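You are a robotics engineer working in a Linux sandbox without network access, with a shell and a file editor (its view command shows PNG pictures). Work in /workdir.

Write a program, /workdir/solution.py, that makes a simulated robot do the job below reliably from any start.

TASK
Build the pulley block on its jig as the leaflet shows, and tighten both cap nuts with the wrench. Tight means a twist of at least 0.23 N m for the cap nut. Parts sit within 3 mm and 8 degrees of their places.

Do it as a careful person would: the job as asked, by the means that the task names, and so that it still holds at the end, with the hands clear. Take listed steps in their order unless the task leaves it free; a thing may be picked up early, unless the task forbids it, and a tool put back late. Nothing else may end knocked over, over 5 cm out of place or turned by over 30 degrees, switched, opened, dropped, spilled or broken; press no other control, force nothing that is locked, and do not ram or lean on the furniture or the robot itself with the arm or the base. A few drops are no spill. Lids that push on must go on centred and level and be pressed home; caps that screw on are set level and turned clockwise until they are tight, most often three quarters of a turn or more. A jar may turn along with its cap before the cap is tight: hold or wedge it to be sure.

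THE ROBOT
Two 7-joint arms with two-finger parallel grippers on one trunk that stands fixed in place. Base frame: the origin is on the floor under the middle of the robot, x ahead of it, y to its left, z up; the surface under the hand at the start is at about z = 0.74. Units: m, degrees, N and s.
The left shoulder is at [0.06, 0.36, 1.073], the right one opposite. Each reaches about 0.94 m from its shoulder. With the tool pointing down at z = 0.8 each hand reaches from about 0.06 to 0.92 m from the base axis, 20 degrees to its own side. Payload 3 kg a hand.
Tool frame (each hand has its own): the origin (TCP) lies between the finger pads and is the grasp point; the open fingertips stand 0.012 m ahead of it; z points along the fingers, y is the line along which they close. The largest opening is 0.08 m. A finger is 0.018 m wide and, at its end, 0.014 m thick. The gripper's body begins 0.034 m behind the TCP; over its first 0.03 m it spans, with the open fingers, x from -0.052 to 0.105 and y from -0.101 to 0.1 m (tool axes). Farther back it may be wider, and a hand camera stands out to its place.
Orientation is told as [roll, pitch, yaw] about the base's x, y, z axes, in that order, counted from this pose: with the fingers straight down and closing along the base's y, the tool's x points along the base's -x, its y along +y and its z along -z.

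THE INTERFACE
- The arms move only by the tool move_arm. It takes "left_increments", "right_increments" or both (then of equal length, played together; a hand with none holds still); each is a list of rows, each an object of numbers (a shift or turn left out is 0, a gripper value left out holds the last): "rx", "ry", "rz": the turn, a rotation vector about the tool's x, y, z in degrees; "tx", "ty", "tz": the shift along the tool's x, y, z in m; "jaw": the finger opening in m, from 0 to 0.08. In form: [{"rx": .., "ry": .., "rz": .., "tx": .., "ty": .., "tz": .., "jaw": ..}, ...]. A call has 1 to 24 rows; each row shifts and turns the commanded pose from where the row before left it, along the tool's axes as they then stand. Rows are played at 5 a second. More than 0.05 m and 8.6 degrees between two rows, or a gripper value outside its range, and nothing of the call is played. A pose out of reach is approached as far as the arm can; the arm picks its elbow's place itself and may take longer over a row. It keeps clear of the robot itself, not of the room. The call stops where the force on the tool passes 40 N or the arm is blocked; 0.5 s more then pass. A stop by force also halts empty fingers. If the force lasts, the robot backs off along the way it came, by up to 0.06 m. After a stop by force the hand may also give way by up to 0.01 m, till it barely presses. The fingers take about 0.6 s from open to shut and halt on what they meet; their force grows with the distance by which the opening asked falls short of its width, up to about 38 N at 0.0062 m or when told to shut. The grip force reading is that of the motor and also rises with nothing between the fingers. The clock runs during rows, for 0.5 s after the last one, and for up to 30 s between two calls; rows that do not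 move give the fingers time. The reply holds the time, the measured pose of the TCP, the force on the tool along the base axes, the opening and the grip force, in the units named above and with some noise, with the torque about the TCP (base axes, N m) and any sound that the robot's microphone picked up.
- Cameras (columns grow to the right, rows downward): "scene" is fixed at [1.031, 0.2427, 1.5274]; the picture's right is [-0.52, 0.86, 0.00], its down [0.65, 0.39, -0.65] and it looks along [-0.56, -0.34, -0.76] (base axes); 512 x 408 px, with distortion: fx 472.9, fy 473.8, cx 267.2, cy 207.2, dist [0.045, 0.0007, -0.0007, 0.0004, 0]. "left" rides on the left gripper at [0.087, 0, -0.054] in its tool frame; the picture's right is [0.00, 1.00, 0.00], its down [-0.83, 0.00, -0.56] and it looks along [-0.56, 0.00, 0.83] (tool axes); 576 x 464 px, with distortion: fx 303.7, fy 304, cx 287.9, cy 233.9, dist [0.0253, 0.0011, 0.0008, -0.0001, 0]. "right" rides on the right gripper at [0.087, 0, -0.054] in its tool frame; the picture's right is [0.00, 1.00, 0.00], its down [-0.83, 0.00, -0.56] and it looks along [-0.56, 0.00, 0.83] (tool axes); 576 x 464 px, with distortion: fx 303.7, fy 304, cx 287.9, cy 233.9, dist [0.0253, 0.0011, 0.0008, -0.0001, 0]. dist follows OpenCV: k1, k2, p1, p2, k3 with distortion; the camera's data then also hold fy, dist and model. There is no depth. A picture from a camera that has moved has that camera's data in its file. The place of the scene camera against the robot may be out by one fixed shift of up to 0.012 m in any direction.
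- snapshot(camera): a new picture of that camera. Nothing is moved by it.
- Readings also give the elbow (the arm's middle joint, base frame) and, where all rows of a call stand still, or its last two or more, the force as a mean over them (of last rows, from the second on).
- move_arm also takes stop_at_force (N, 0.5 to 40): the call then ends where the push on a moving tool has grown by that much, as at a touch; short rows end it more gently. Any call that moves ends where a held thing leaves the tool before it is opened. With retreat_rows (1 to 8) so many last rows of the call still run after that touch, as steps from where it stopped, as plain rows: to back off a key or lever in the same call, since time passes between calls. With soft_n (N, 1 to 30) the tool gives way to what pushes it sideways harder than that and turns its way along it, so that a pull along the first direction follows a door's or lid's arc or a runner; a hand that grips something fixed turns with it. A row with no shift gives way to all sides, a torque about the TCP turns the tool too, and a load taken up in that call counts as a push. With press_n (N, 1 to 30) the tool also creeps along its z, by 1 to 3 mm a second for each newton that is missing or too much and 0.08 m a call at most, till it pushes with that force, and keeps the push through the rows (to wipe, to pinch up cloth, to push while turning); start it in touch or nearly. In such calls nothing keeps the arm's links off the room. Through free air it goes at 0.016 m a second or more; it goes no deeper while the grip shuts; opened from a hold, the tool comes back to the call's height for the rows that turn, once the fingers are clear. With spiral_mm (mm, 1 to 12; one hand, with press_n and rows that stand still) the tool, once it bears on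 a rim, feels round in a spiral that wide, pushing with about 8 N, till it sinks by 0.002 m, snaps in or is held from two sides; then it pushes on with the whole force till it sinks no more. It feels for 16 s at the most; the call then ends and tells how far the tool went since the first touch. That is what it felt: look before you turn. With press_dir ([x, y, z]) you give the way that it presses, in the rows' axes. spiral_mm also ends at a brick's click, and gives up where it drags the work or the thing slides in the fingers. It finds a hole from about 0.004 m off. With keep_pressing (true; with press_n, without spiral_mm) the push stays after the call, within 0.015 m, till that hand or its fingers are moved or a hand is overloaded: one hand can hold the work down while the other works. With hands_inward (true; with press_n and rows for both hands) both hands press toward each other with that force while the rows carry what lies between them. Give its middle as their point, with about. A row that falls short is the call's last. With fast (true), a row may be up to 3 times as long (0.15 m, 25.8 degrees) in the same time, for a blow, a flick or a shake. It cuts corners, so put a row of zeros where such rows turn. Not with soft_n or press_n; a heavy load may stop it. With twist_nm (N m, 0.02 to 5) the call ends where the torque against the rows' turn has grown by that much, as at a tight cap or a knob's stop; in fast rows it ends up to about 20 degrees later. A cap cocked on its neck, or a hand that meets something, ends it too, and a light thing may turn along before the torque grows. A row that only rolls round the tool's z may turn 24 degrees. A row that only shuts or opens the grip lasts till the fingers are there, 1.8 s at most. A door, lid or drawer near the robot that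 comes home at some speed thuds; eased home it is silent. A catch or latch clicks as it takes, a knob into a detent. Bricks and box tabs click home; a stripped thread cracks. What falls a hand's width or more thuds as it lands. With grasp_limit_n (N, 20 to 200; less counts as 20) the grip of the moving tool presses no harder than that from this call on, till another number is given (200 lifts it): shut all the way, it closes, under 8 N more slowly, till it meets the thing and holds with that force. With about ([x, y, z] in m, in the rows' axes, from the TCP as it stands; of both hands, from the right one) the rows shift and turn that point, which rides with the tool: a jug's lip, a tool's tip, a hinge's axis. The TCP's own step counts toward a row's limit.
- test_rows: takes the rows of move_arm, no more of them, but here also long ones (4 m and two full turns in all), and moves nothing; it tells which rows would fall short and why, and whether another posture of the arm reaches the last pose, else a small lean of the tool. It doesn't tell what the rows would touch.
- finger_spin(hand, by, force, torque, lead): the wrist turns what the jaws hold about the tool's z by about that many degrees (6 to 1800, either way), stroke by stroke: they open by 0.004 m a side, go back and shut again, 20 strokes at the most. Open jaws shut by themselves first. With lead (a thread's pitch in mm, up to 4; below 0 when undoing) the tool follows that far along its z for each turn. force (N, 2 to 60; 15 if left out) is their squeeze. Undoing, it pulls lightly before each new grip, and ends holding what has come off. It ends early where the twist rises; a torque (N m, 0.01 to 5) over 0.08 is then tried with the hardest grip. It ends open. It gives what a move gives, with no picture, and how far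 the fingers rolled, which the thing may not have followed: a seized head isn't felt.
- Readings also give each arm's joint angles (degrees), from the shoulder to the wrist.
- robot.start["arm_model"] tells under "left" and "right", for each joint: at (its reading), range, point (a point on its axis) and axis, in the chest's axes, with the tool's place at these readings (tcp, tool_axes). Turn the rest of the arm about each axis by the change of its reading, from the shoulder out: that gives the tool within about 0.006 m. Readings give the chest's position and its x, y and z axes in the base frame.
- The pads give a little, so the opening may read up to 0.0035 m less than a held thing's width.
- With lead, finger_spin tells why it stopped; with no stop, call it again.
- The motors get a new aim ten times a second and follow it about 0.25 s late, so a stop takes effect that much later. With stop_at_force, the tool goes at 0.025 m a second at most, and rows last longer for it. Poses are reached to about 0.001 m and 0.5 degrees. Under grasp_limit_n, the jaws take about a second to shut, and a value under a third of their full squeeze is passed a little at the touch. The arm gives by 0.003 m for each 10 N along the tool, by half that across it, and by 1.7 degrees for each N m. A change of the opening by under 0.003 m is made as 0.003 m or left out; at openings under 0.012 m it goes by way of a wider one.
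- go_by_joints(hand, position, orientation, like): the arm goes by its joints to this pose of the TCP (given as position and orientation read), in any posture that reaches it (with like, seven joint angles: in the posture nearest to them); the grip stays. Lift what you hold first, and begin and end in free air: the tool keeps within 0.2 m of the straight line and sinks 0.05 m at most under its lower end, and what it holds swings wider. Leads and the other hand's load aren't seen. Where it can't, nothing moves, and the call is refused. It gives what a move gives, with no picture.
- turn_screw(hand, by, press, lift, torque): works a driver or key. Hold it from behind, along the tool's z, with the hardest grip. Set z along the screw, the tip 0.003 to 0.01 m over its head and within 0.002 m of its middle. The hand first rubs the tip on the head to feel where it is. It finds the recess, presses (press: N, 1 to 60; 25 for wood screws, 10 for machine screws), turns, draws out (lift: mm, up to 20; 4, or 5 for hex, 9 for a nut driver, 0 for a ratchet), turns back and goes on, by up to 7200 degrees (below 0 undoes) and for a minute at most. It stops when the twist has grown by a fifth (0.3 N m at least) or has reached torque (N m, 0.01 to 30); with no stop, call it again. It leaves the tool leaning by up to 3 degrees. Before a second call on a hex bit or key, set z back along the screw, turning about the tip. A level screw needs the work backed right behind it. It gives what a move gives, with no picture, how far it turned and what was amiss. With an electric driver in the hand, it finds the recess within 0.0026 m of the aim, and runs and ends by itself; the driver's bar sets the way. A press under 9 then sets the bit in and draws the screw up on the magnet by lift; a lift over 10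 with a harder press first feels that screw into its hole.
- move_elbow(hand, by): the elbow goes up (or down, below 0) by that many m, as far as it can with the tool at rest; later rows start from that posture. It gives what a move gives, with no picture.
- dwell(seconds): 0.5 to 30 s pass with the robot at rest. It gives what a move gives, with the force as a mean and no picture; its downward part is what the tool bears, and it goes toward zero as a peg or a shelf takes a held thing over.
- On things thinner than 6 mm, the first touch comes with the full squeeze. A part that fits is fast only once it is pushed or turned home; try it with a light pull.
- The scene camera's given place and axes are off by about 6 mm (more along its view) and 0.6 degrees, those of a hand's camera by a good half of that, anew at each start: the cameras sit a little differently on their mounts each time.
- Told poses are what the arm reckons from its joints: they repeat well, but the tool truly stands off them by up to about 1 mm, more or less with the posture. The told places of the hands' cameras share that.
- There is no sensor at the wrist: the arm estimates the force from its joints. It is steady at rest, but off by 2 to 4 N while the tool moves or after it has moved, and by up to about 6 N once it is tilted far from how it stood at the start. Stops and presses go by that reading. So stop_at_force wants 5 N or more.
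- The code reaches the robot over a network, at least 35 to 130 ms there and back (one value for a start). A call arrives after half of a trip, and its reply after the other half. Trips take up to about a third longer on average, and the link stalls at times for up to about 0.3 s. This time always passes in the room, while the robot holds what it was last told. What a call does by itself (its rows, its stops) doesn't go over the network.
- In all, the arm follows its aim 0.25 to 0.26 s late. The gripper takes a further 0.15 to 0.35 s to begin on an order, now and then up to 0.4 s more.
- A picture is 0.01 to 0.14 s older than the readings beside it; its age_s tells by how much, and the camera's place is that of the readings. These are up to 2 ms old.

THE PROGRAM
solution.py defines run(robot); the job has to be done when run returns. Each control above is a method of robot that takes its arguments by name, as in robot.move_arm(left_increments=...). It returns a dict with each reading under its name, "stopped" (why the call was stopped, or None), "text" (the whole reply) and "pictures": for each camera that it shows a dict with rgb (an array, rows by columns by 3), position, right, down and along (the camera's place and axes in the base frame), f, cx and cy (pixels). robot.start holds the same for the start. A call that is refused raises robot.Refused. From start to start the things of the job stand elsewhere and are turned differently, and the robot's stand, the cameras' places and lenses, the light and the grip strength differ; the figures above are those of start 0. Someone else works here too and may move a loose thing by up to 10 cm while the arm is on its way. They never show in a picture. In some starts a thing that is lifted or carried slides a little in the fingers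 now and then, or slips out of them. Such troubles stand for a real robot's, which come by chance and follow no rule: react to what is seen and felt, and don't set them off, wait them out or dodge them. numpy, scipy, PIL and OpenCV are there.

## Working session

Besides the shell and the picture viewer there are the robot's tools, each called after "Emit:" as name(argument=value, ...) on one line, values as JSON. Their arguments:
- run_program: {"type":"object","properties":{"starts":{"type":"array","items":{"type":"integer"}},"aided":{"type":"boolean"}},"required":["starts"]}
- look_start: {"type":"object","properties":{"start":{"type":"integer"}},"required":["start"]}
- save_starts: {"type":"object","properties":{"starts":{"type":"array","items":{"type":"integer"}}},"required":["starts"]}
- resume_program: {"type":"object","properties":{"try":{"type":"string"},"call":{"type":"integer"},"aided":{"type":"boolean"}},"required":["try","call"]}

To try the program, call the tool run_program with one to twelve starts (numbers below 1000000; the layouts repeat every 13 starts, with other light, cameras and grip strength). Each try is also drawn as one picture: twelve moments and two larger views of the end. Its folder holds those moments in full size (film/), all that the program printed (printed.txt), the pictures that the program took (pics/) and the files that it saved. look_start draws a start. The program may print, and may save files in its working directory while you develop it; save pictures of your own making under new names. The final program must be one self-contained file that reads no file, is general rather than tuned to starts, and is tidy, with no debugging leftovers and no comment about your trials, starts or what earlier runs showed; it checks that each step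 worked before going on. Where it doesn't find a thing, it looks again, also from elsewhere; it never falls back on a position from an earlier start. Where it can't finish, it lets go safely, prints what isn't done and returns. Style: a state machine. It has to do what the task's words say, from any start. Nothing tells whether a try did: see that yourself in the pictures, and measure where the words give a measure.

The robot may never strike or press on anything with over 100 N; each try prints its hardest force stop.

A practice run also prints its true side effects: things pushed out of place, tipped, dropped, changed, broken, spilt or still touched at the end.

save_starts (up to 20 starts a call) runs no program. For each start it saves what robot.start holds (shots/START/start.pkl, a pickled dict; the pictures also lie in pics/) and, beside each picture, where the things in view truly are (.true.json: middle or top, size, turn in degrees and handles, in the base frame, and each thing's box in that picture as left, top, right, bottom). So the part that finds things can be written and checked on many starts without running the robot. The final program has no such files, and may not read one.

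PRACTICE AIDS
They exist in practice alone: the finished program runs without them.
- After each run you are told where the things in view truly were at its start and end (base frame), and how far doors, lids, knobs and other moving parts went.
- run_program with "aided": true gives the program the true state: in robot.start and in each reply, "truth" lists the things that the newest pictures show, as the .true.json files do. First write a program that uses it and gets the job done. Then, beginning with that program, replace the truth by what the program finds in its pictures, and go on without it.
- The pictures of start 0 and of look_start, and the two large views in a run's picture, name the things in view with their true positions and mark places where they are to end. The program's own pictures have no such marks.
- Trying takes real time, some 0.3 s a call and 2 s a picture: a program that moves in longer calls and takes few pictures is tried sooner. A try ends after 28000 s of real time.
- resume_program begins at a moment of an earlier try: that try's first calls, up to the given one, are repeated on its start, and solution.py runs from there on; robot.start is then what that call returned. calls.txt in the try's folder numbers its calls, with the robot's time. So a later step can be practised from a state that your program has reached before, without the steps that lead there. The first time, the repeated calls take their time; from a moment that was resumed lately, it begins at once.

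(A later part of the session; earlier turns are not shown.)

```bash
cd /workdir && sed -n 1,520p src/h_job.py
```

```text
# ---------------------------------------------------------------------------
# The job, as a state machine
# ---------------------------------------------------------------------------

class State(Enum):
    PREPARE = auto()    # find the jig, and how the cameras sit on the hands
    SURVEY = auto()     # map the table and find the parts
    SEARCH = auto()     # look for a part that has fallen
    CHOOSE = auto()     # decide which part comes next
    PLAN = auto()       # decide how to take it
    INSPECT = auto()    # look at it closely
    DRAG = auto()       # draw it out of a place where it cannot be gripped
    PICK = auto()
    CARRY = auto()      # decide where it can go with the grip as it is
    STAGE = auto()      # lay it on bare wood, to take it anew
    MOUNT = auto()      # put it on its stud
    CHECK = auto()      # see that it sits there
    SPIN = auto()       # run a nut down with the fingers
    FIT = auto()        # put the wrench on a nut
    TIGHTEN = auto()
    LIFT_OFF = auto()   # take the wrench off the nut
    PUT_BACK = auto()   # lay the wrench where it was
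    RECOVER = auto()    # get clear after a move that was hindered
    FINISH = auto()


@dataclass(frozen=True)
class Step:
    text: str
    kind: Kind
    state: State        # what is done once the part is in the hand
    stud: int = 0       # -1: the stud for the sheaves, 1: the one for the hook, 0: both
    height: float = 0   # of the part's underside above the table


STEPS = (
    Step("the sleeve on its stud", sleeve, State.MOUNT, -1, 23.5 * MM),
    Step("the first sheave on the sleeve", sheave, State.MOUNT, -1, 23.5 * MM),
    Step("the disc on the sleeve", disc, State.MOUNT, -1, 40.5 * MM),
    Step("the second sheave on the sleeve", sheave, State.MOUNT, -1, 43.5 * MM),
    Step("the first collar on its stud", collar, State.MOUNT, 1, 23.5 * MM),
    Step("the hook on its stud", hook, State.MOUNT, 1, 35.5 * MM),
    Step("the second collar on its stud", collar, State.MOUNT, 1, 48.5 * MM),
    Step("the cheek plate on both studs", plate, State.MOUNT, 0, 61 * MM),
    Step("a cap nut over the sheaves", nut, State.MOUNT, -1, 64.5 * MM),
    Step("a cap nut over the hook", nut, State.MOUNT, 1, 64.5 * MM),
    Step("tightening the nut over the hook", wrench, State.FIT, 1, 72.5 * MM),
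    Step("tightening the nut over the sheaves", wrench, State.FIT, -1, 72.5 * MM),
    Step("the wrench back in its place", wrench, State.PUT_BACK))

THREAD = 9 * MM         # a nut that is not yet screwed on stands this much over its seat
SLEEVE_GUIDES = 52 * MM     # a part that is let go below this height slides down to its seat
TORQUE = 0.7            # N m: well over what is asked, as the reading is coarse
SWING = 48              # degrees: the longest stroke of the wrench
MOST_TRIES = {State.CHOOSE: 60, State.PLAN: 60, State.CARRY: 60, State.LIFT_OFF: 60,
              State.INSPECT: 30, State.FIT: 30}     # within one step; 14 for the other states
SURVEY_SPOTS = ([(x, -0.02) for x in (0.3, 0.12, -0.06, -0.24)]
                + [(x, -0.19) for x in (-0.24, -0.06, 0.12, 0.3)])      # in the jig's frame


def rocking(start, end, reach, angle, rows=20):
    """Small poses that go from one height to another, swaying to all sides and turning to and fro.

    The wrench's ring has hardly any play: moved straight, it catches on a nut and jams there.
    """
    return [shift(z=height) @ turn(z=30 * (row // 2)) @ shift(reach * (-1) ** row)
            @ turn(z=angle * np.sin(0.9 * row) - 30 * (row // 2))
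            for row, height in enumerate(np.linspace(start, end, rows))] + [shift(z=end)]


class Job:
    """Each state has a method of its name, which does the work and returns the next state."""

    def __init__(self, robot):
        self.robot = robot
        self.troubles = Hindered, robot.Refused, ValueError, cv2.error
        readings = dict(robot.start)
        self.arms = [Arm(robot, side, readings) for side in ("left", "right")]
        self.arm = self.bench = None    # the arm that is at work; the other one waits at home
        self.state, self.steps, self.tries = State.PREPARE, list(STEPS), Counter()
        self.part = self.way = None     # the part that is dealt with, and how it is taken
        self.end = None                 # how it is set down
        self.hold = None                # the tool's pose in that part's frame, while it is held
        self.inspected = self.clearing = self.tight = False
        self.surveys = 0
        self.balks = 0                  # how often in a row the hand did not get hold of the part
        self.hindered = None            # the state that could not go on
        self.handled = []               # the parts that a hand has been at, where they were last
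        self.dismissed = []             # the places of false sightings
        self.failed = []                # the tool's poses in which this step did not work
        self.nuts, self.wrench_home = {}, None

    def run(self):
        while self.state is not State.FINISH and self.tries[self.state] < MOST_TRIES.get(self.state, 14):
            self.tries[self.state] += 1
            try:
                self.state = getattr(self, self.state.name.lower())()
            except self.troubles as trouble:
                print(f"{self.steps[0].text}: {trouble}")
                self.hindered, self.state = self.state, State.RECOVER
        self.finish()

    # -- helpers --------------------------------------------------------------

    def use(self, arm):
        if self.arm not in (None, arm):
            self.arm.travel(self.arm.home, self.bench.relief())
        if self.arm is not arm:
            arm.swing_elbow(-ASIDE, arm.home[2, 3])     # so that it comes up as the arm reaches out
        self.arm = arm
        if arm.jig is not None:
            self.bench.move_jig(arm.jig)

    def travel(self, goal, jaw=None):
        load = (np.zeros((0, 3)) if self.hold is None
                else apply(inverse(self.hold), self.part.kind.shape.hull))
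        self.arm.travel(goal, self.bench.relief(), load, jaw)

    def look_at(self, point, distance, yaw, pitch, arms=None, jaw=WIDE_OPEN):
        """A view of a point from whichever of the arms gets it best; None if none gets one."""
        relief = self.bench.relief()
        options = [(*viewpoint(arm, point, distance, relief, yaw, pitch), arm) for arm in arms or self.arms]
        tool, cost, arm = min(options, key=lambda entry: entry[1] + 2 * (entry[2] is not self.arm))
        if not np.isfinite(cost):
            return None
        self.use(arm)
        try:
            self.travel(tool, jaw)
        except FellShort:
            return None
        return arm.look()

    def look_around(self, point, distance, yaws, arms=None):
        views = list(filter(None, (self.look_at(point, distance, yaw, 10, arms) for yaw in yaws)))
        if not views:
            raise Hindered("neither hand gets a view of the part")
        return views

    def missing(self):
        """One kind for each part that is still needed and not known to lie anywhere."""
        due = Counter([step.kind for step in self.steps if step.state is State.MOUNT] + [wrench])
        return list((due - Counter(part.kind for part in self.bench.loose)).elements())

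    def lost_part(self):
        """Of the kinds that are missing, the part that a hand was at last. Or None."""
        return next((part for part in reversed(self.handled) if part.kind in self.missing()), None)

    def lose(self):
        """Forgets where the part is, and tells how to look for it."""
        part, self.part = self.part, None
        self.bench.remove(part)
        near_jig = part is self.lost_part() and apart(part.pose, self.bench.jig) < 0.12
        return State.SEARCH if near_jig else State.SURVEY

    def mistrust(self, tool):
        """The cost of a pose for being like those that did not work."""
        return 3 * sum(is_near(tool, other, 8 * MM, 18) for other in self.failed)

    def seat(self, step):
        return self.bench.jig @ shift(step.stud * STUD_SPAN, 0, step.height)

    def target(self, step):
        if step.state is State.PUT_BACK:
            home = self.part.pose if self.wrench_home is None else self.wrench_home
            return Target(np.array([home @ turn(x=roll) for roll in ROLLS]), 3 * MM)
        if step.state is State.FIT:
            ring = shift(*self.seat(step)[:3, 3]) @ turn(z=heading(self.nuts[step.stud].pose[:, 0]))
            handle = WRENCH.hull[WRENCH.hull[:, 0] > 0.025]
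            return Target(ring @ wrench.twins, 0.5 * MM, True, SWING, handle)
        if step.kind is nut:
            return Target(shift(z=THREAD) @ self.seat(step) @ nut.twins, MM, True)
        return Target(self.seat(step) @ step.kind.twins, max(SLEEVE_GUIDES - step.height, 4 * MM), True)

    def targets(self, step):
        """Where the part of this step is to go, one place after the other."""
        return [self.target(step) for step in (self.steps if step.kind is wrench else [step])]

    def last_step(self, kind):
        """The last of the steps that mount this kind, and the bench as it will be before it."""
        index = max(k for k, step in enumerate(self.steps) if step.kind is kind)
        return self.steps[index], self.bench.with_mounted(
            [Part(step.kind, self.seat(step)) for step in self.steps[:index]])

    def is_hemmed_in(self, part):
        """Whether the block, as it grows, would make a part hard to take."""
        if part.kind is wrench:
            return False
        later = picks(self.arms, part, self.last_step(part.kind)[1], False)
        if len(later) < 6:
            return True
        return (apart(part.pose, self.bench.jig) < 0.16
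                and later[0].cost > picks(self.arms, part, self.bench, False)[0].cost + 1)

    def hover(self, tool, opening):
        """How far above this pose the hand is well clear of the part."""
        top = apply(self.part.pose, self.part.kind.shape.hull)[:, 2].max()
        return max(top + 12 * MM - apply(tool, hand_points(opening))[:, 2].min(), 0)

    def is_holding(self):
        return -self.way.grip.give < self.arm.opening - self.way.grip.width < 2.5 * MM

    def see_hold(self, screens=(), view=None, finder=find_in_hand):
        """Finds how the part lies in the fingers. Returns how far it has moved in them."""
        kind, before = self.part.kind, self.hold
        if not self.is_holding():
            raise Hindered(f"the {kind.name} has left the fingers")
        hold, share = finder(view or self.arm.look(), kind, before, screens)
        if share < 0.25:
            self.way.firm = False
            return np.inf
        self.hold = hold
        return np.linalg.norm(apply(inverse(hold), kind.shape.hull)
                              - apply(inverse(before), kind.shape.hull), axis=1).max()

    def placings(self, target):
        return placings(self.arm, self.hold, self.way.grip, target, self.bench.relief())

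    def layings(self, bench):
        """The ways to lay the held part on bare wood, from as low as the hand gets."""
        ends = self.placings(Target(bench.free_poses(self.part.kind, self.arms), 30 * MM))
        lowest = min((end.lift for end in ends), default=0)
        return [end for end in ends if end.lift < max(lowest + 3 * MM, 10 * MM)]

    def let_go(self):
        self.part.pose = self.arm.tool @ inverse(self.hold)
        self.hold = None
        self.arm.set_jaw(self.way.grip.opening)
        self.arm.rise(25 * MM)

    def lay_down(self, pose):
        self.travel(shift(z=15 * MM) @ pose @ self.hold)
        self.see_hold()
        self.arm.settle(shift(z=15 * MM) @ pose @ self.hold)
        self.arm.feel((pose @ self.hold)[2, 3] - 1.5 * MM)
        self.let_go()
        self.part.pose, self.part.fallen, self.inspected = pose, False, False
        self.bench.loose.append(self.part)

    def step_done(self):
        self.steps.pop(0)
        self.tries.clear()
        self.failed.clear()
        return State.FINISH if not self.steps else State.CHOOSE if self.hold is None else State.CARRY

    # -- states ---------------------------------------------------------------

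    def prepare(self):
        for arm in self.arms:
            raised = shift(z=arm.home[2, 3] - arm.tool[2, 3]) @ arm.tool
            arm.follow(paced([arm.tool, raised]))
            arm.follow(paced(arm.route(arm.home)))
        self.arm = None
        picture = self.robot.snapshot(camera="scene")["pictures"]["scene"]
        views = [View(picture, told_camera(picture))]
        jig = find_jig(views) if self.tries[State.PREPARE] % 2 else None
        if jig is None:
            for arm in self.arms:
                arm.follow(paced(arm.route(shift(0.25, -0.6 * arm.home[1, 3]) @ arm.home @ turn(y=-20))))
                views.append(arm.look())
                arm.follow(paced(arm.route(arm.home)))
            jig = find_jig(views[1:])
        if jig is None:
            return State.PREPARE
        leaflet = find_leaflet(Mosaic(views, [(JIG, jig)]), jig)
        self.bench = Bench(jig, jig @ shift(y=0.1) if leaflet is None else leaflet)
        for arm in self.arms:
            views = [self.look_at(apply(self.bench.jig, 0.03 * UP), 0.19, yaw, 0, [arm], jaw)
                     for yaw, jaw in ((-45, 0.08), (5, 0.055), (55, 0.035), (105, 0.08))]
            views = list(filter(None, views))
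            if len(views) >= 3:
                mount, jig, share = calibrate(views, self.bench.jig)
                if share > 0.6:
                    arm.mount, arm.jig, arm.wood = mount, jig, wood_hue(views)
                    self.use(arm)
        if all(arm.jig is not None for arm in self.arms):
            return State.SURVEY
        if self.tries[State.PREPARE] < 3:
            return State.PREPARE
        self.arms = [arm for arm in self.arms if arm.jig is not None]
        return State.SURVEY if self.arms else State.FINISH

    def survey(self):
        yaw, offset = ((10, 0), (80, 0.06), (-45, -0.06))[self.surveys % 3]
        self.surveys += 1
        views = [self.look_at(apply(self.bench.jig, [x + offset, y, 0]), 0.27, yaw, 15)
                 for x, y in SURVEY_SPOTS]
        allowed = np.min([arm.chain.stretch(Mosaic.GRID) for arm in self.arms], axis=0) < 0.97
        for place in self.dismissed:
            allowed &= np.linalg.norm(Mosaic.GRID - place[:2], axis=-1) > 0.012
        self.bench.loose = [part for part in self.bench.loose if part.fallen]
        self.bench.update(list(filter(None, views)), self.missing(), allowed)
        return State.SEARCH if self.lost_part() and self.tries[State.SEARCH] < 10 else State.CHOOSE

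    def search(self):
        lost, step = self.lost_part(), self.steps[0]
        aside = CHANCE.normal(0, 0.04, 2) * (self.tries[State.SEARCH] > 1)
        guess = Part(lost.kind, shift(*aside, TABLE + 0.03 - lost.middle[2]) @ lost.pose)
        views = self.look_around(guess.middle, 0.19 + 0.5 * lost.kind.reach, (-60, 10, 80, 150))
        part = self.bench.find_fallen(views, guess, 0.06)
        if part is None:
            return State.SURVEY
        self.part = part
        if part.kind is step.kind and step.state is State.MOUNT:
            seat = max(self.target(step).poses, key=lambda seat: np.sum((seat * part.pose)[:3, :3]))
            if np.linalg.norm(Part(part.kind, seat).middle - part.middle) < 3 * MM:
                return self.leave_on(seat)
        self.bench.loose.append(part)
        return State.CHOOSE

    def choose(self):
        self.part = None
        parts = sorted((part for part in self.bench.loose if part.kind is self.steps[0].kind),
                       key=lambda part: apart(part.pose, self.bench.jig))
        if not parts:
            self.dismissed.clear()
            return State.SURVEY
        at_outset = self.steps[0] is STEPS[0] and self.tries[State.CHOOSE] < 8
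        hemmed_in = [part for part in self.bench.loose if at_outset and self.is_hemmed_in(part)]
        self.part, self.clearing, self.inspected = (hemmed_in + parts)[0], bool(hemmed_in), False
        return State.PLAN

    def plan(self):
        part, targets = self.part, self.targets(self.steps[0])

        def ranked(firm):
            ways = picks(self.arms, part, self.bench, firm)
            for way in ways:
                way.cost += 0.7 * (way.arm is not self.arm) + self.mistrust(way.tool)
            return sorted(ways, key=lambda way: way.cost)

        direct = not self.clearing and direct_pick(ranked(targets[0].firm), part, targets,
                                                   self.bench.relief(without=part))
        self.way = direct or next(iter(ranked(False)), None)
        if not self.inspected:
            return State.INSPECT
        on_table = apply(part.pose, part.kind.shape.hull)[:, 2].min() < TABLE + 3 * MM
        return State.DRAG if self.way is None or (on_table and self.balks >= 2) else State.PICK

    def inspect(self):
        part, bench = self.part, self.bench
        views = self.look_around(part.middle, 0.14 + 0.6 * part.kind.reach, (-60, 30, 120),
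                                 self.way and [self.way.arm])
        found = bench.find_again(views, part)
        if found is None:
            if not (part.fallen or part in self.handled):
                self.dismissed.append(part.middle)
            return self.lose()
        part.pose, self.inspected = found.pose, True
        bench.update_around(part, views)
        if self.steps[0].state is State.PUT_BACK and is_near(part.pose, self.wrench_home, 0.025, 15):
            return self.step_done()
        return State.PLAN

    def drag(self):
        part, self.balks = self.part, 0
        plan = best_drag(self.arms, part, self.bench)
        if plan is None:
            return self.lose()
        arm, tool, way = plan
        self.use(arm)
        self.handled.append(part)
        self.travel(shift(z=self.hover(tool, 0.0)) @ tool, 0.0)
        arm.feel(tool[2, 3] - 3 * MM)
        part.pose = shift(*way) @ part.pose
        arm.slide(shift(*way) @ arm.tool, 5 * MM, press_n=TOUCH_N, press_dir=list(-arm.tool[2, :3]))
        arm.rise(30 * MM)
        return self.lose()

    def pick(self):
        part, kind, way, arm = self.part, self.part.kind, self.way, self.way.arm
        self.use(arm)
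        self.handled.append(part)
        hover = self.hover(way.tool, way.grip.opening)
        self.travel(shift(z=hover) @ way.tool, way.grip.opening)
        pose, share = refine([arm.look()], kind, part.pose, self.bench.bodies(without=part), 3 * MM, 3)
        if share < 0.75 * kind.share or apart(pose, part.pose) > 4 * MM:
            self.failed.append(way.tool)
            return State.INSPECT
        arm.settle(shift(z=hover) @ way.tool)
        if arm.feel(way.tool[2, 3] - 0.5 * MM, 4 * MM) > 5 * MM:
            raise Hindered(f"the hand met something on its way down to the {kind.name}")
        arm.set_jaw(0)
        hold = inverse(part.pose) @ arm.tool
        offset = apply(inverse(arm.tool), (part.pose @ way.grip.frame)[:3, 3])[1]
        on_nut = kind is wrench and any(apart(part.pose, cap.pose) < 4 * MM for cap in self.nuts.values())
        if not (self.is_holding() and (on_nut or arm.rise(12 * MM, pace=4 * MM, stop_at_force=15))):
            raise Hindered(f"the {kind.name} did not come up")
        self.hold, self.balks = hold @ shift(y=offset), 0
        self.bench.remove(part)
        if kind is wrench and self.wrench_home is None:
            self.wrench_home = part.pose
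        self.see_hold()
        return State.LIFT_OFF if on_nut else State.CARRY

    def carry(self):
        target = self.target(self.steps[0])
        slipped = np.linalg.norm(step_between(self.way.tool, self.part.pose @ self.hold)[3:])
        firm = self.way.firm and slipped < 14 and camera_gap(self.arm, self.part.kind, self.hold) > 0.026
        ends = not self.clearing and (firm or not target.firm) and self.placings(target)
        if not ends:
            return State.STAGE
        self.end = min(ends, key=lambda end: end.cost + self.mistrust(end.pose @ self.hold))
        return self.steps[0].state

    def stage(self):
        step, bench = self.last_step(self.part.kind) if self.clearing else (self.steps[0], self.bench)
        ends = self.layings(bench)
        if not ends:
            return State.STAGE
        self.lay_down(stopover(ends, self.arms, self.part, self.targets(step), bench))
        return State.CHOOSE if self.clearing else State.PLAN

    def mount(self):
        arm, seat = self.arm, self.end.pose
        over = shift(z=TABLE + STUD_TOP + 5 * MM - seat[2, 3]) @ seat
        self.travel(over @ self.hold)
        if self.see_hold() > 3 * MM:
            return State.CARRY
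        arm.settle(over @ self.hold)
        height = (seat @ self.hold)[2, 3] + self.end.lift + (0 if self.part.kind is nut else 1.5 * MM)
        if arm.feel(height) > 3 * MM:
            arm.play([{}] * 3, press_n=8, spiral_mm=3, press_dir=list(-arm.tool[2, :3]))
            arm.feel(height)
        if arm.tool[2, 3] - height > 3 * MM or self.see_hold(self.bench.assembly()) > 3 * MM:
            arm.rise((over @ self.hold)[2, 3] - arm.tool[2, 3] + 5 * MM)
            return State.STAGE if self.tries[State.MOUNT] % 3 == 0 else State.CARRY
        self.let_go()
        return self.leave_on(seat)

    def leave_on(self, seat):
        self.part.pose = seat
        self.bench.mounted.append(self.part)
        return State.CHECK

    def see_on_stud(self, seat):
        """Looks at the part that was mounted last. False if it doesn't show on its stud."""
        part, views = self.part, []
        for yaw in (0, 110, -70):
            views += filter(None, [self.look_at(apply(seat, part.kind.centre), 0.14 + 0.5 * part.kind.reach,
                                                yaw, 0)])
            if len(views) >= 2:
                pose, share = find_on_stud(views, part.kind, seat, self.bench.assembly(without=part))
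                if share > 0.6 * part.kind.share:
                    part.pose = pose
                    return True
        return False

    def check(self):
        part, seat = self.part, self.part.pose
        seen = self.see_on_stud(seat)
        miss = step_between(seat, part.pose)
        if seen and abs(miss[2]) < 3 * MM and (part.kind is not hook or abs(miss[5]) < 4):
            return State.SPIN if part.kind is nut else self.step_done()
        if not seen:
            return self.lose()
        self.bench.remove(part)
        self.bench.loose.append(part)
        self.inspected = part.fallen = True
        return State.PLAN

    def spin(self):
        part, seat = self.part, self.seat(self.steps[0])
        tools = shift(*seat[:2, 3], part.pose[2, 3] + 14.5 * MM) @ twins(15) @ DOWN
        relief = self.bench.relief()
        costs = np.array([awkwardness(arm, tools, relief, 0.04) + (arm is not self.arm)
                          + abs(arm.chain.wrist_roll(tools) + 45) / 200 for arm in self.arms])
        which, yaw = np.unravel_index(costs.argmin(), costs.shape)
        self.use(self.arms[which])
        arm, tool = self.arm, tools[yaw]
        tool[:2, 3] = self.seat(self.steps[0])[:2, 3]
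        self.travel(shift(z=25 * MM) @ tool, 0.03)
        arm.settle(shift(z=25 * MM) @ tool)
        arm.feel(tool[2, 3])
        stops = 0
        for _ in range(9):
            stopped = arm.call("finger_spin", hand=arm.side, by=1200, force=15, torque=0.07, lead=1.5)
            stops = stops + 1 if stopped and arm.readings["fingers rolled"] < 45 else 0
            if stops == 2:
                break
        arm.rise(30 * MM)
        seat = self.seat(self.steps[0])
        if not self.see_on_stud(seat):
            return self.lose()
        if part.pose[2, 3] - seat[2, 3] > 2.5 * MM:
            return State.SPIN
        part.pose = shift(*seat[:3, 3]) @ turn(z=heading(part.pose[:, 0]))
        self.nuts[self.steps[0].stud] = part
        return self.step_done()

    def ring_height(self):
        """How far the wrench's ring is seen above its place on the nut; inf if it is not over it."""
        seen = np.isfinite(self.see_hold(self.bench.assembly(), finder=find_pivoted))
        miss = (self.arm.tool @ inverse(self.hold) - self.seat(self.steps[0]))[:3, 3]
        return miss[2] if seen and np.linalg.norm(miss[:2]) < 2 * MM else np.inf

    def fit(self):
        arm, part, ring = self.arm, self.nuts[self.steps[0].stud], self.end.pose
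        self.travel(shift(z=22 * MM) @ ring @ self.hold)
        view = arm.look()
        if self.see_hold(view=view) > 3 * MM:
            return State.CARRY
        pose = find_through_ring(view, part.pose, view.tool @ inverse(self.hold))
        miss = wrap(heading(pose[:, 0]) - heading(ring[:, 0]), 60)
        part.pose = part.pose @ turn(z=wrap(heading(pose[:, 0]) - heading(part.pose[:, 0])))
        if abs(miss) > 6:
            return State.CARRY
        ring = shift(*pose[:2, 3], ring[2, 3]) @ turn(z=heading(ring[:, 0]) + miss)
        arm.settle(shift(z=15 * MM) @ ring @ self.hold)
        for start, end, reach, deep_enough in ((12.8, 8.8, 0.9, 12), (8, 0.5, 0.3, 4)):
            arm.follow([ring @ sway @ self.hold for sway in rocking(start * MM, end * MM, reach * MM, 2)])
            if self.ring_height() > deep_enough * MM:
                return State.LIFT_OFF
        return State.TIGHTEN

    def tighten(self):
        arm, part = self.arm, self.nuts[self.steps[0].stud]
        axis = shift(*(arm.tool @ inverse(self.hold))[:3, 3])
```

```bash
cd /workdir && sed -n 520,600p src/h_job.py && cat src/f_bench.py && cat src/b_shapes.py
```

```text
        def twist():
            lever = arm.tool[:3, 3] - axis[:3, 3]
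            return arm.read("ft_torque")[2] + np.cross(lever, arm.read("wrist_force"))[2]

        def swing(angle):
            return arm.slide(axis @ turn(z=angle) @ inverse(axis) @ arm.tool)

        start, first, twists = heading(arm.tool[:, 1]), twist(), [0.0]
        while (min(twists[-2:]) < TORQUE and wrap(start - heading(arm.tool[:, 1])) < self.end.swing - 1
               and swing(-3)):
            twists.append(twist() - first)
        self.tight = min(twists[-2:]) >= TORQUE and self.ring_height() < 5 * MM
        part.pose = part.pose @ turn(z=wrap(heading(arm.tool[:, 1]) - start))
        swing(2 + 2 * np.clip(twists[-1], 0, 1.5))
        return State.LIFT_OFF

    def lift_off(self):
        arm = self.arm
        pose = arm.tool @ inverse(self.hold)
        ring = shift(*pose[:3, 3]) @ turn(z=heading(pose[:, 0]))
        arm.follow([ring @ sway @ self.hold for sway in rocking(0, 6 * MM, 0.5 * MM, 1.5)])
        if self.ring_height() < 15 * MM:
            return State.LIFT_OFF
        arm.rise(12 * MM, pace=4 * MM)
        self.see_hold()
        tight, self.tight = self.tight, False
        return self.step_done() if tight else State.CARRY

    def put_back(self):
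        self.lay_down(self.end.pose)
        return State.INSPECT

    def recover(self):
        if self.arm is None:
            return State.PREPARE
        if self.hold is not None and self.is_holding():
            self.failed += [self.end.pose @ self.hold] if self.end else []
            self.arm.rise(20 * MM)
            return State.CARRY
        if self.hold is not None:
            self.part.pose, self.hold = self.arm.tool @ inverse(self.hold), None
        self.arm.set_jaw(self.arm.opening + 9 * MM)
        self.arm.rise(40 * MM)
        if self.hindered is State.PICK:
            self.failed.append(self.way.tool)
            self.balks += 1
        if self.hindered in (State.PREPARE, State.CHECK, State.SPIN):
            return self.hindered
        return self.lose() if self.part else State.SURVEY

    def set_aside(self):
        """Lays what is still held on bare wood."""
        for end in self.layings(self.bench)[:1]:
            self.lay_down(end.pose)

    def go_home(self):
        if self.hold is not None:
            self.let_go()
        self.travel(self.arm.home)

    def finish(self):
        for action, is_due in ((self.set_aside, self.hold is not None), (self.go_home, self.arm)):
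            try:
                if is_due:
                    action()
            except self.troubles as trouble:
                print(f"While leaving off: {trouble}")
        for step in self.steps:
            print(f"Not done: {step.text}")
        if not self.steps:
            print("The pulley block is built and both nuts are tight.")


def run(robot):
    Job(robot).run()


# ---------------------------------------------------------------------------
# What stands where
# ---------------------------------------------------------------------------

class Relief:
    """The heights of everything on the table, for keeping the hands clear of it."""

    def __init__(self, ground, bodies):
        ground = ground.repeat(round(MOSAIC_CELL / MM), 0).repeat(round(MOSAIC_CELL / MM), 1)
        heights = np.zeros_like(ground)
        solids = [apply(pose, corners) for shape, pose in bodies for corners in shape.corners]
        for points in sorted(solids, key=lambda points: points[:, 2].max()):
            outline = cv2.convexHull(np.rint((points[:, :2] - AREA[0]) / MM).astype(np.int32))
            cv2.fillConvexPoly(heights, outline, float(points[:, 2].max() - TABLE))
        heights = np.maximum(heights, ground)
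        self.tight, self.roomy = (
            TABLE + cv2.dilate(heights + (heights > 0) * np.float32(over), round_kernel(across))
            for over, across in ((1 * MM, 3), (6 * MM, 15)))

    def under(self, points, roomy=False):
        """How far each point lies under the top of what stands there."""
        return value_at(self.roomy if roomy else self.tight, points, MM) - points[..., 2]

    def lift(self, tools, points, roomy=False):
        """How far each pose has to be raised so that all these points of the hand are clear."""
        return np.concatenate([
            self.under(apply(some, np.float32(points)), roomy).max(1)
            for some in np.array_split(np.float32(tools), len(tools) // 200 + 1)]).astype(float)


class Bench:
    """What is known of the table: the jig, the parts, and the heights of all else."""

    def __init__(self, jig, leaflet):
        self.jig, self.leaflet = jig, leaflet
        self.ground = np.maximum(leaflet_heights(leaflet, 50 * MM), board_heights(jig))
        self.fixed = np.full_like(self.ground, np.inf)      # the heights that every survey showed
        self.top = self.rails = np.zeros_like(self.ground)
        self.loose, self.mounted = [], []

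    def move_jig(self, jig):
        for part in self.mounted:
            part.pose = jig @ inverse(self.jig) @ part.pose
        self.jig = jig

    def remove(self, part):
        self.loose = [other for other in self.loose if other is not part]
        self.mounted = [other for other in self.mounted if other is not part]

    def with_mounted(self, parts):
        """The bench as it will be once these parts are on the jig."""
        later = copy.copy(self)
        later.mounted = self.mounted + parts
        return later

    def assembly(self, without=None):
        return [(JIG, self.jig), (BOLTS, self.jig),
                *(part.body for part in self.mounted if part is not without)]

    def bodies(self, without=None):
        return self.assembly(without) + [part.body for part in self.loose if part is not without]

    def relief(self, without=None):
        return Relief(self.ground, self.bodies(without))

    def update(self, views, kinds, allowed):
        """Maps the table anew from these views, looking for one more part of each kind listed."""
        mosaic = Mosaic(views, self.bodies())
        leaflet = find_leaflet(mosaic, self.jig)
        self.leaflet = self.leaflet if leaflet is None else leaflet
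        self.top = find_table(mosaic, self.jig)
        in_front = in_frame(self.leaflet, mosaic.GRID)[1] < 0
        self.loose += find_parts(mosaic, kinds, self.top & in_front & allowed)
        slope = leaflet_heights(self.leaflet, 2 * MM, mosaic)
        unseen = sum(weight for _, weight in mosaic.layout(0.0)) == 0
        strange = strange_heights(
            mosaic, self.top & (leaflet_heights(self.leaflet, 6 * MM, mosaic) == 0),
            unseen & (in_frame(self.jig, mosaic.GRID)[1] > 0.1) & (slope == 0))
        self.ground = np.max([slope, strange, board_heights(self.jig)], axis=0)
        self.fixed = np.minimum(self.fixed, self.ground)
        self.rails = mosaic.map("light wood", RAIL_HEIGHT)
        self.top &= ~unseen

    def update_around(self, part, views):
        """Corrects the heights around a part from views of it."""
        distance = np.linalg.norm(Mosaic.GRID - part.middle[:2], axis=-1)
        allowed = self.top & (in_frame(self.leaflet, Mosaic.GRID)[1] < -6 * MM)
        heights = strange_heights(Mosaic(views, self.bodies()), allowed & (distance < 0.1))
        heights = np.where(self.ground > 0, np.minimum(self.ground, heights), heights)
        self.ground = np.where(allowed & (distance < 0.06), heights, self.ground)

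    def find_fallen(self, views, part, scatter):
        """A part that lies anyhow, about so far from where it was known to be. Or None."""
        known = self.bodies(without=part)
        return find_fallen(views, part.kind, part.middle, scatter, known, Relief(self.fixed, known))

    def find_again(self, views, part):
        """A part as close views show it, near where it was known to be. Or None."""
        near = np.linalg.norm(Mosaic.GRID - part.middle[:2], axis=-1) < 0.045
        mosaic = Mosaic(views, self.bodies(without=part))
        resting = next(iter(sightings(mosaic, part.kind, near, 1, part.kind.share)), None)
        askew = self.find_fallen(views, part, 5 * MM) if part.fallen else None
        if resting and askew and np.linalg.norm(resting.middle - askew.middle) < 3 * MM:
            return resting
        return askew or resting

    def room(self, without=None):
        """A map of how far the bare wood extends around each spot."""
        bare = (self.top & (cv2.blur(self.rails, (3, 3)) < 0.3)
                & (self.relief(without).tight[::2, ::2] < TABLE + MM))
        return cv2.distanceTransform(np.uint8(bare), cv2.DIST_L2, 5) * MOSAIC_CELL

    def free_poses(self, kind, arms):
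        """Some of the poses in which a part can lie on bare wood, mostly on handy spots."""
        room = self.room()
        spots = Mosaic.GRID[::10, ::10][room[::10, ::10] > 0.025]
        stretch = np.max([arm.chain.stretch(spots) for arm in arms], axis=0)
        costs = (np.linalg.norm(spots - self.jig[:2, 3], axis=1) + 2 * np.maximum(stretch - 0.72, 0)
                 - 5 * np.minimum(value_at(room, spots), 0.06))
        lying = np.concatenate([turn(z=yaw) @ kind.centred_rests for yaw in ALL_ROUND])
        outlines = apply(lying, kind.shape.hull[::5])[..., :2]
        fits = np.ravel([value_at(room, outlines + spot).min(1) > 0.016 for spot in spots])
        poses = np.array([shift(*spot, TABLE) @ lying for spot in spots]).reshape(-1, 4, 4)
        order = np.argsort(costs.repeat(len(lying)) + CHANCE.uniform(0, 0.3, len(poses)))
        return poses[order[fits[order] > 0][:500]]


# ---------------------------------------------------------------------------
# The shapes of the things (mm). A part's origin is the middle of its underside.
# ---------------------------------------------------------------------------

TABLE = 0.74
STUD_SPAN = 36 * MM
STUD_TOP = 79.3 * MM
RAIL_HEIGHT = 10 * MM
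LEAFLET_SLOPE, LEAFLET_TOP = 1.72, 0.27
BOARD_TOP = 0.41        # the height of the board at the back of the bench
ALONG_X = pose_of(np.array([[0, 0, 1], [1, 0, 0], [0, 1, 0]]))     # outline in y and z
ALONG_Y = pose_of(np.array([[1, 0, 0], [0, 0, -1], [0, 1, 0]]))    # outline in x and z


def ring(diameter, hole, low, high, **options):
    return Prism(circle(diameter), low, high, [circle(hole)], **options)


def hexagon(across_flats):
    return circle(across_flats / np.cos(np.pi / 6), count=6)


def wrench_shape():
    along = np.array([12, 25, 40, 60, 110, 140, 165])
    half = np.array([18.5, 16, 16.2, 16.2, 17.8, 20, 26]) / 2
    handle = np.vstack([np.c_[along, -half], np.c_[along, half][::-1]])
    slot = [[16.8, -8.6], [-3, -8.6], [-7.1, 0], [-3, 8.6], [16.8, 8.6]]
    head = Prism(np.vstack([arc(19.4, 50, 310), slot]), -3, 2.5, shows="top")
    socket = arc(9.65, 0, 360, count=13)
    return Shape(Prism(circle(26.15), -5.1, 6, [socket[:-1]], shows="top", spacing=1),
                 Lines(np.c_[socket, np.full(13, -5.1)], np.c_[arc(13.9, 45, 315), np.full(24, 4.9)]),
                 Prism(handle, -2.6, 1, shows="top"),
                 Placed(head, shift(182.2 * MM, 0.5 * MM) @ turn(z=15.4)))


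JIG = Shape(
    Prism(rectangle(-84, 84, -44, 44), 0, 8.2, shows="top", spacing=4),
    Prism(stadium(129.7, 58), 8.2, 23.5, shows="top", spacing=3),
    *[Prism(rectangle(x - 22, x + 22, -43.6, -32.4), 0, 8.5, shows="top", spacing=3)
      for x in (-36, 36)],
    *[Prism(circle(9.8, (x, 0)), 23.5, 78, shows="sides") for x in (-36, 36)],
    *[Prism(circle(7.9, (x, 0)), 78, 79.1, shows="top", spacing=1) for x in (-36, 36)])
BOLTS = Shape(*[Prism(outline + (x, y), 8, top, shows="top") for x in (-72.2, 72.2) for y in (-32, 32)
                for outline, top in ((circle(17.7), 8.7), (hexagon(10.5), 14.6))])
LEAFLET = Shape(Placed(Prism(rectangle(-210, 210, 0, 300), -3, 0, shows="top", spacing=6),
                       shift(z=6 * MM) @ turn(x=59.7)))
LEAFLET_FOOT = Shape(Prism(rectangle(-210, 210, 0, 30), 0, 6))
SLEEVE = Shape(ring(17.8, 11.5, 0, 36.4, spacing=1))
SHEAVE = Shape(ring(56.2, 18.5, 13.9, 16.4, shows="top"), ring(46, 18.5, 0, 14, shows=""),
               Prism(circle(56.2), 0, 2.5, shows="top"))
DISC = Shape(ring(55.8, 20.1, 0, 3, shows="top"))
COLLAR = Shape(ring(21.9, 11.6, 0.5, 11.1, spacing=1))
HOOK = Shape(ring(27.2, 11.3, 0, 13, spacing=1.5),
             Tube(np.vstack([[[12, 0], [33, 0]], arc(20.8, 132.5, -117.5, (60.3, -2.1))]), 6.5, 12))
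PLATE = Shape(Prism(stadium(130.2, 58.2), 0, 4, [circle(10.7, (x, 0)) for x in (-36, 36)],
                    shows="top"))
NUT = Shape(Prism(hexagon(17), 0, 16.2, [circle(10.3)], spacing=1),
            Prism(circle(16.4), 16.2, 18, shows="top", spacing=1),
            Prism(circle(10.6), 18, 21.4, shows="top", spacing=1))
WRENCH = wrench_shape()

BITE = 5 * MM           # how far ahead of the TCP the pads take hold
FINGER = Shape(Placed(Prism([[0, 10], [0, -6], [4, -7], [12, -36], [28, -36], [25, -24],
                             [14.5, -4], [14.5, 10]], -9, 9), ALONG_X))
FINGER_BULK = Placed(Prism([[0, 12], [0, -34], [27, -34], [26, -24], [14.5, -4], [14.5, 12]], -9, 9),
                     ALONG_X).hull(4 * MM)
HAND_BULK = np.vstack([
    Placed(Prism([[-21, -34], [21, -34], [21, -35], [-21, -35]], -94, 94), ALONG_Y).hull(8 * MM),
    Placed(Prism([[-26, -43], [26, -43], [31, -105], [-31, -105]], -102, 102), ALONG_Y).hull(0.02),
    Placed(Prism([[-53, -37], [-26, -37], [-26, -85], [-53, -85]], -16, 16), ALONG_Y).hull(9 * MM),
    Placed(Prism([[28, -84], [70, -51], [89, -38], [109, -69], [90, -84]], -18, 18),
           ALONG_Y).hull(9 * MM),
    Prism(circle(120), -290, -105).hull(0.04)])


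def fingers_at(tool, opening):
    return [(FINGER, tool @ turn(z=side) @ shift(y=opening / 2)) for side in (0, 180)]


def hand_points(*openings):
    """Points on the outside of the hand, with its fingers at each of these openings."""
    return np.vstack([HAND_BULK] + [(FINGER_BULK + [0, opening / 2, 0]) * [1, side, 1]
                                    for opening in openings for side in (-1, 1)])


def finger_marks(opening):
    """The edges of the pads that the hand's own camera sees."""
    lines = np.array([[[8.6, 9.63, -4], [8.6, 9.63, 7]], [[9.07, 1, 9.69], [9.07, 8.5, 9.69]],
                      [[-6, 8.28, -5.28], [6, 8.28, -5.28]], [[-8.85, 1, -5.1], [-8.85, 7, -5.1]],
                      [[8.7, 14.43, -3], [8.7, 14.43, 7]]]) + [0, opening / 2 / MM, 0]
    return Shape(Lines(*lines, *(lines * [1, -1, 1])))


# ---------------------------------------------------------------------------
# The kinds of part
# ---------------------------------------------------------------------------

def on_side(radius, length):
    return shift(z=radius * MM) @ turn(y=90) @ shift(z=-length / 2 * MM) @ turn(z=90)


def twins(step, height=None):
    """The turns about the z axis by steps and, given a part's height, the same upside down."""
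    flips = [EYE] if height is None else [EYE, shift(z=height * MM) @ turn(x=180)]
    return np.array([flip @ turn(z=yaw) for flip in flips for yaw in range(0, 360, step)])


@dataclass(frozen=True, eq=False)
class Grip:
    frame: np.ndarray   # in the part's frame: where the pads bear; they close along its y axis
    width: float
    cost: float
    firm: bool          # a grip that is not firm serves only for moving the part about the table
    play: float = 9 * MM    # by how much the fingers open wider than that
    give: float = 4 * MM    # by how much they may shut beyond it
    slack: float = 5.5 * MM     # how much higher they still hold well

    @property
    def opening(self):
        return self.width + self.play


def grips(width, places, yaws, cost=0.0, firm=True, **more):
    return tuple(Grip(shift(x * MM, 0, z * MM) @ turn(z=yaw), width * MM, cost, firm, **more)
                 for x, z in places for yaw in yaws)


@dataclass(frozen=True, eq=False)
class Kind:
    name: str
    shape: Shape
    colour: str
    level: float        # the height at which it shows best on a map
    far_share: float    # the share of its edges that a survey's pictures show at the least
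    share: float        # the same for pictures from close by
    period: float       # the turn about its z axis that brings it onto itself; 0 if it is round
    twins: np.ndarray   # the ways in which it may be put on its stud
    grips: tuple
    rests: tuple = (EYE,)       # the ways in which it comes to rest on the table
    rises: tuple = ()           # how much higher it may lie, on rails or rests
    play: tuple = (0.3 * MM, 0.3, 0.3)      # how far it may be off these: in height, roll and pitch

    @cached_property
    def centre(self):
        return np.mean(self.shape.bounds, axis=0)

    @cached_property
    def reach(self):
        """How far it extends from its middle."""
        return np.linalg.norm(self.shape.hull - self.centre, axis=1).max()

    @cached_property
    def centred_rests(self):
        """The rests, each with the part's middle over the origin."""
        return np.array([shift(*-apply(rest, self.centre)[:2]) @ rest for rest in self.rests])

    def shows_yaw(self, pose):
        return self.period > 0 or 45 < tilt_of(pose) < 135


ALL_ROUND = range(0, 360, 15)
HANDLE = {"play": 14 * MM, "slack": 1.5 * MM}
plate = Kind("cheek plate", PLATE, "yellow", 8 * MM, 0.55, 0.55, 180, twins(180),
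             grips(58, [(0, 2)], (0, 180)) + grips(58, [(-22, 2), (22, 2)], (0, 180), 1, False),
             rises=(5 * MM, 10 * MM), play=(3 * MM, 4, 2))
wrench = Kind("wrench", WRENCH, "grey", 15 * MM, 0.42, 0.4, 360, twins(60),
              grips(17.5, [(72, 0)], [0], **HANDLE) + grips(17.5, [(60, 0)], [0], 1, **HANDLE)
              + grips(17.5, [(72, 0), (92, 0), (112, 0)], (0, 180), 0.3, False, **HANDLE),
              (shift(z=5.2 * MM),), rises=(12 * MM,), play=(1.5 * MM, 1, 2))
hook = Kind("hook", HOOK, "red", 8 * MM, 0.42, 0.42, 360, twins(360, 13),
            grips(27, [(0, 6.5)], (0, 180)) + grips(27, [(0, 6.5)], (-30, 30, 150, 210), 1),
            (EYE, shift(z=13 * MM) @ turn(x=180)))
sheave = Kind("sheave", SHEAVE, "pale", 15 * MM, 0.62, 0.6, 0, twins(15),
              grips(56, [(0, 11)], ALL_ROUND))
disc = Kind("disc", DISC, "grey", 8 * MM, 0.55, 0.5, 0, twins(15), grips(56, [(0, 1.5)], ALL_ROUND),
            rises=(5 * MM, 10 * MM), play=(3 * MM, 4, 4))
sleeve = Kind("sleeve", SLEEVE, "yellow", 15 * MM, 0.54, 0.48, 0, twins(15, 36.4),
              grips(18, [(0, 25), (0, 11.4)], ALL_ROUND), (EYE, on_side(8.9, 36.4)))
collar = Kind("collar", COLLAR, "dark", 8 * MM, 0.55, 0.47, 0, twins(15, 11.6),
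              grips(22, [(0, 5.8)], ALL_ROUND) + grips(22, [(0, 9.5)], ALL_ROUND, 1.5),
              (EYE, on_side(10.9, 11.6)))
nut = Kind("cap nut", NUT, "pale", 15 * MM, 0.25, 0.32, 60, twins(15),
           grips(17, [(0, 10)], range(0, 360, 60)) + grips(19, [(0, 10)], range(30, 360, 60), 1)
           + tuple(Grip(turn(z=yaw) @ shift(aside * MM, 0, 10.7 * MM) @ turn(x=side), 21.5 * MM,
                        2 + aside / 10, False)
                   for yaw, aside in ((0, 0), (0, 6), (180, 6)) for side in (-90, 90)),
           (on_side(8.5, 21), EYE))
KINDS = plate, wrench, hook, sheave, disc, sleeve, collar, nut      # the plainest to see come first


@dataclass(eq=False)
class Part:
    kind: Kind
    pose: np.ndarray
    fallen: bool = False    # whether it may lie askew, or on top of something

    @property
    def body(self):
        return self.kind.shape, self.pose

    @property
    def middle(self):
        return apply(self.pose, self.kind.centre)
```

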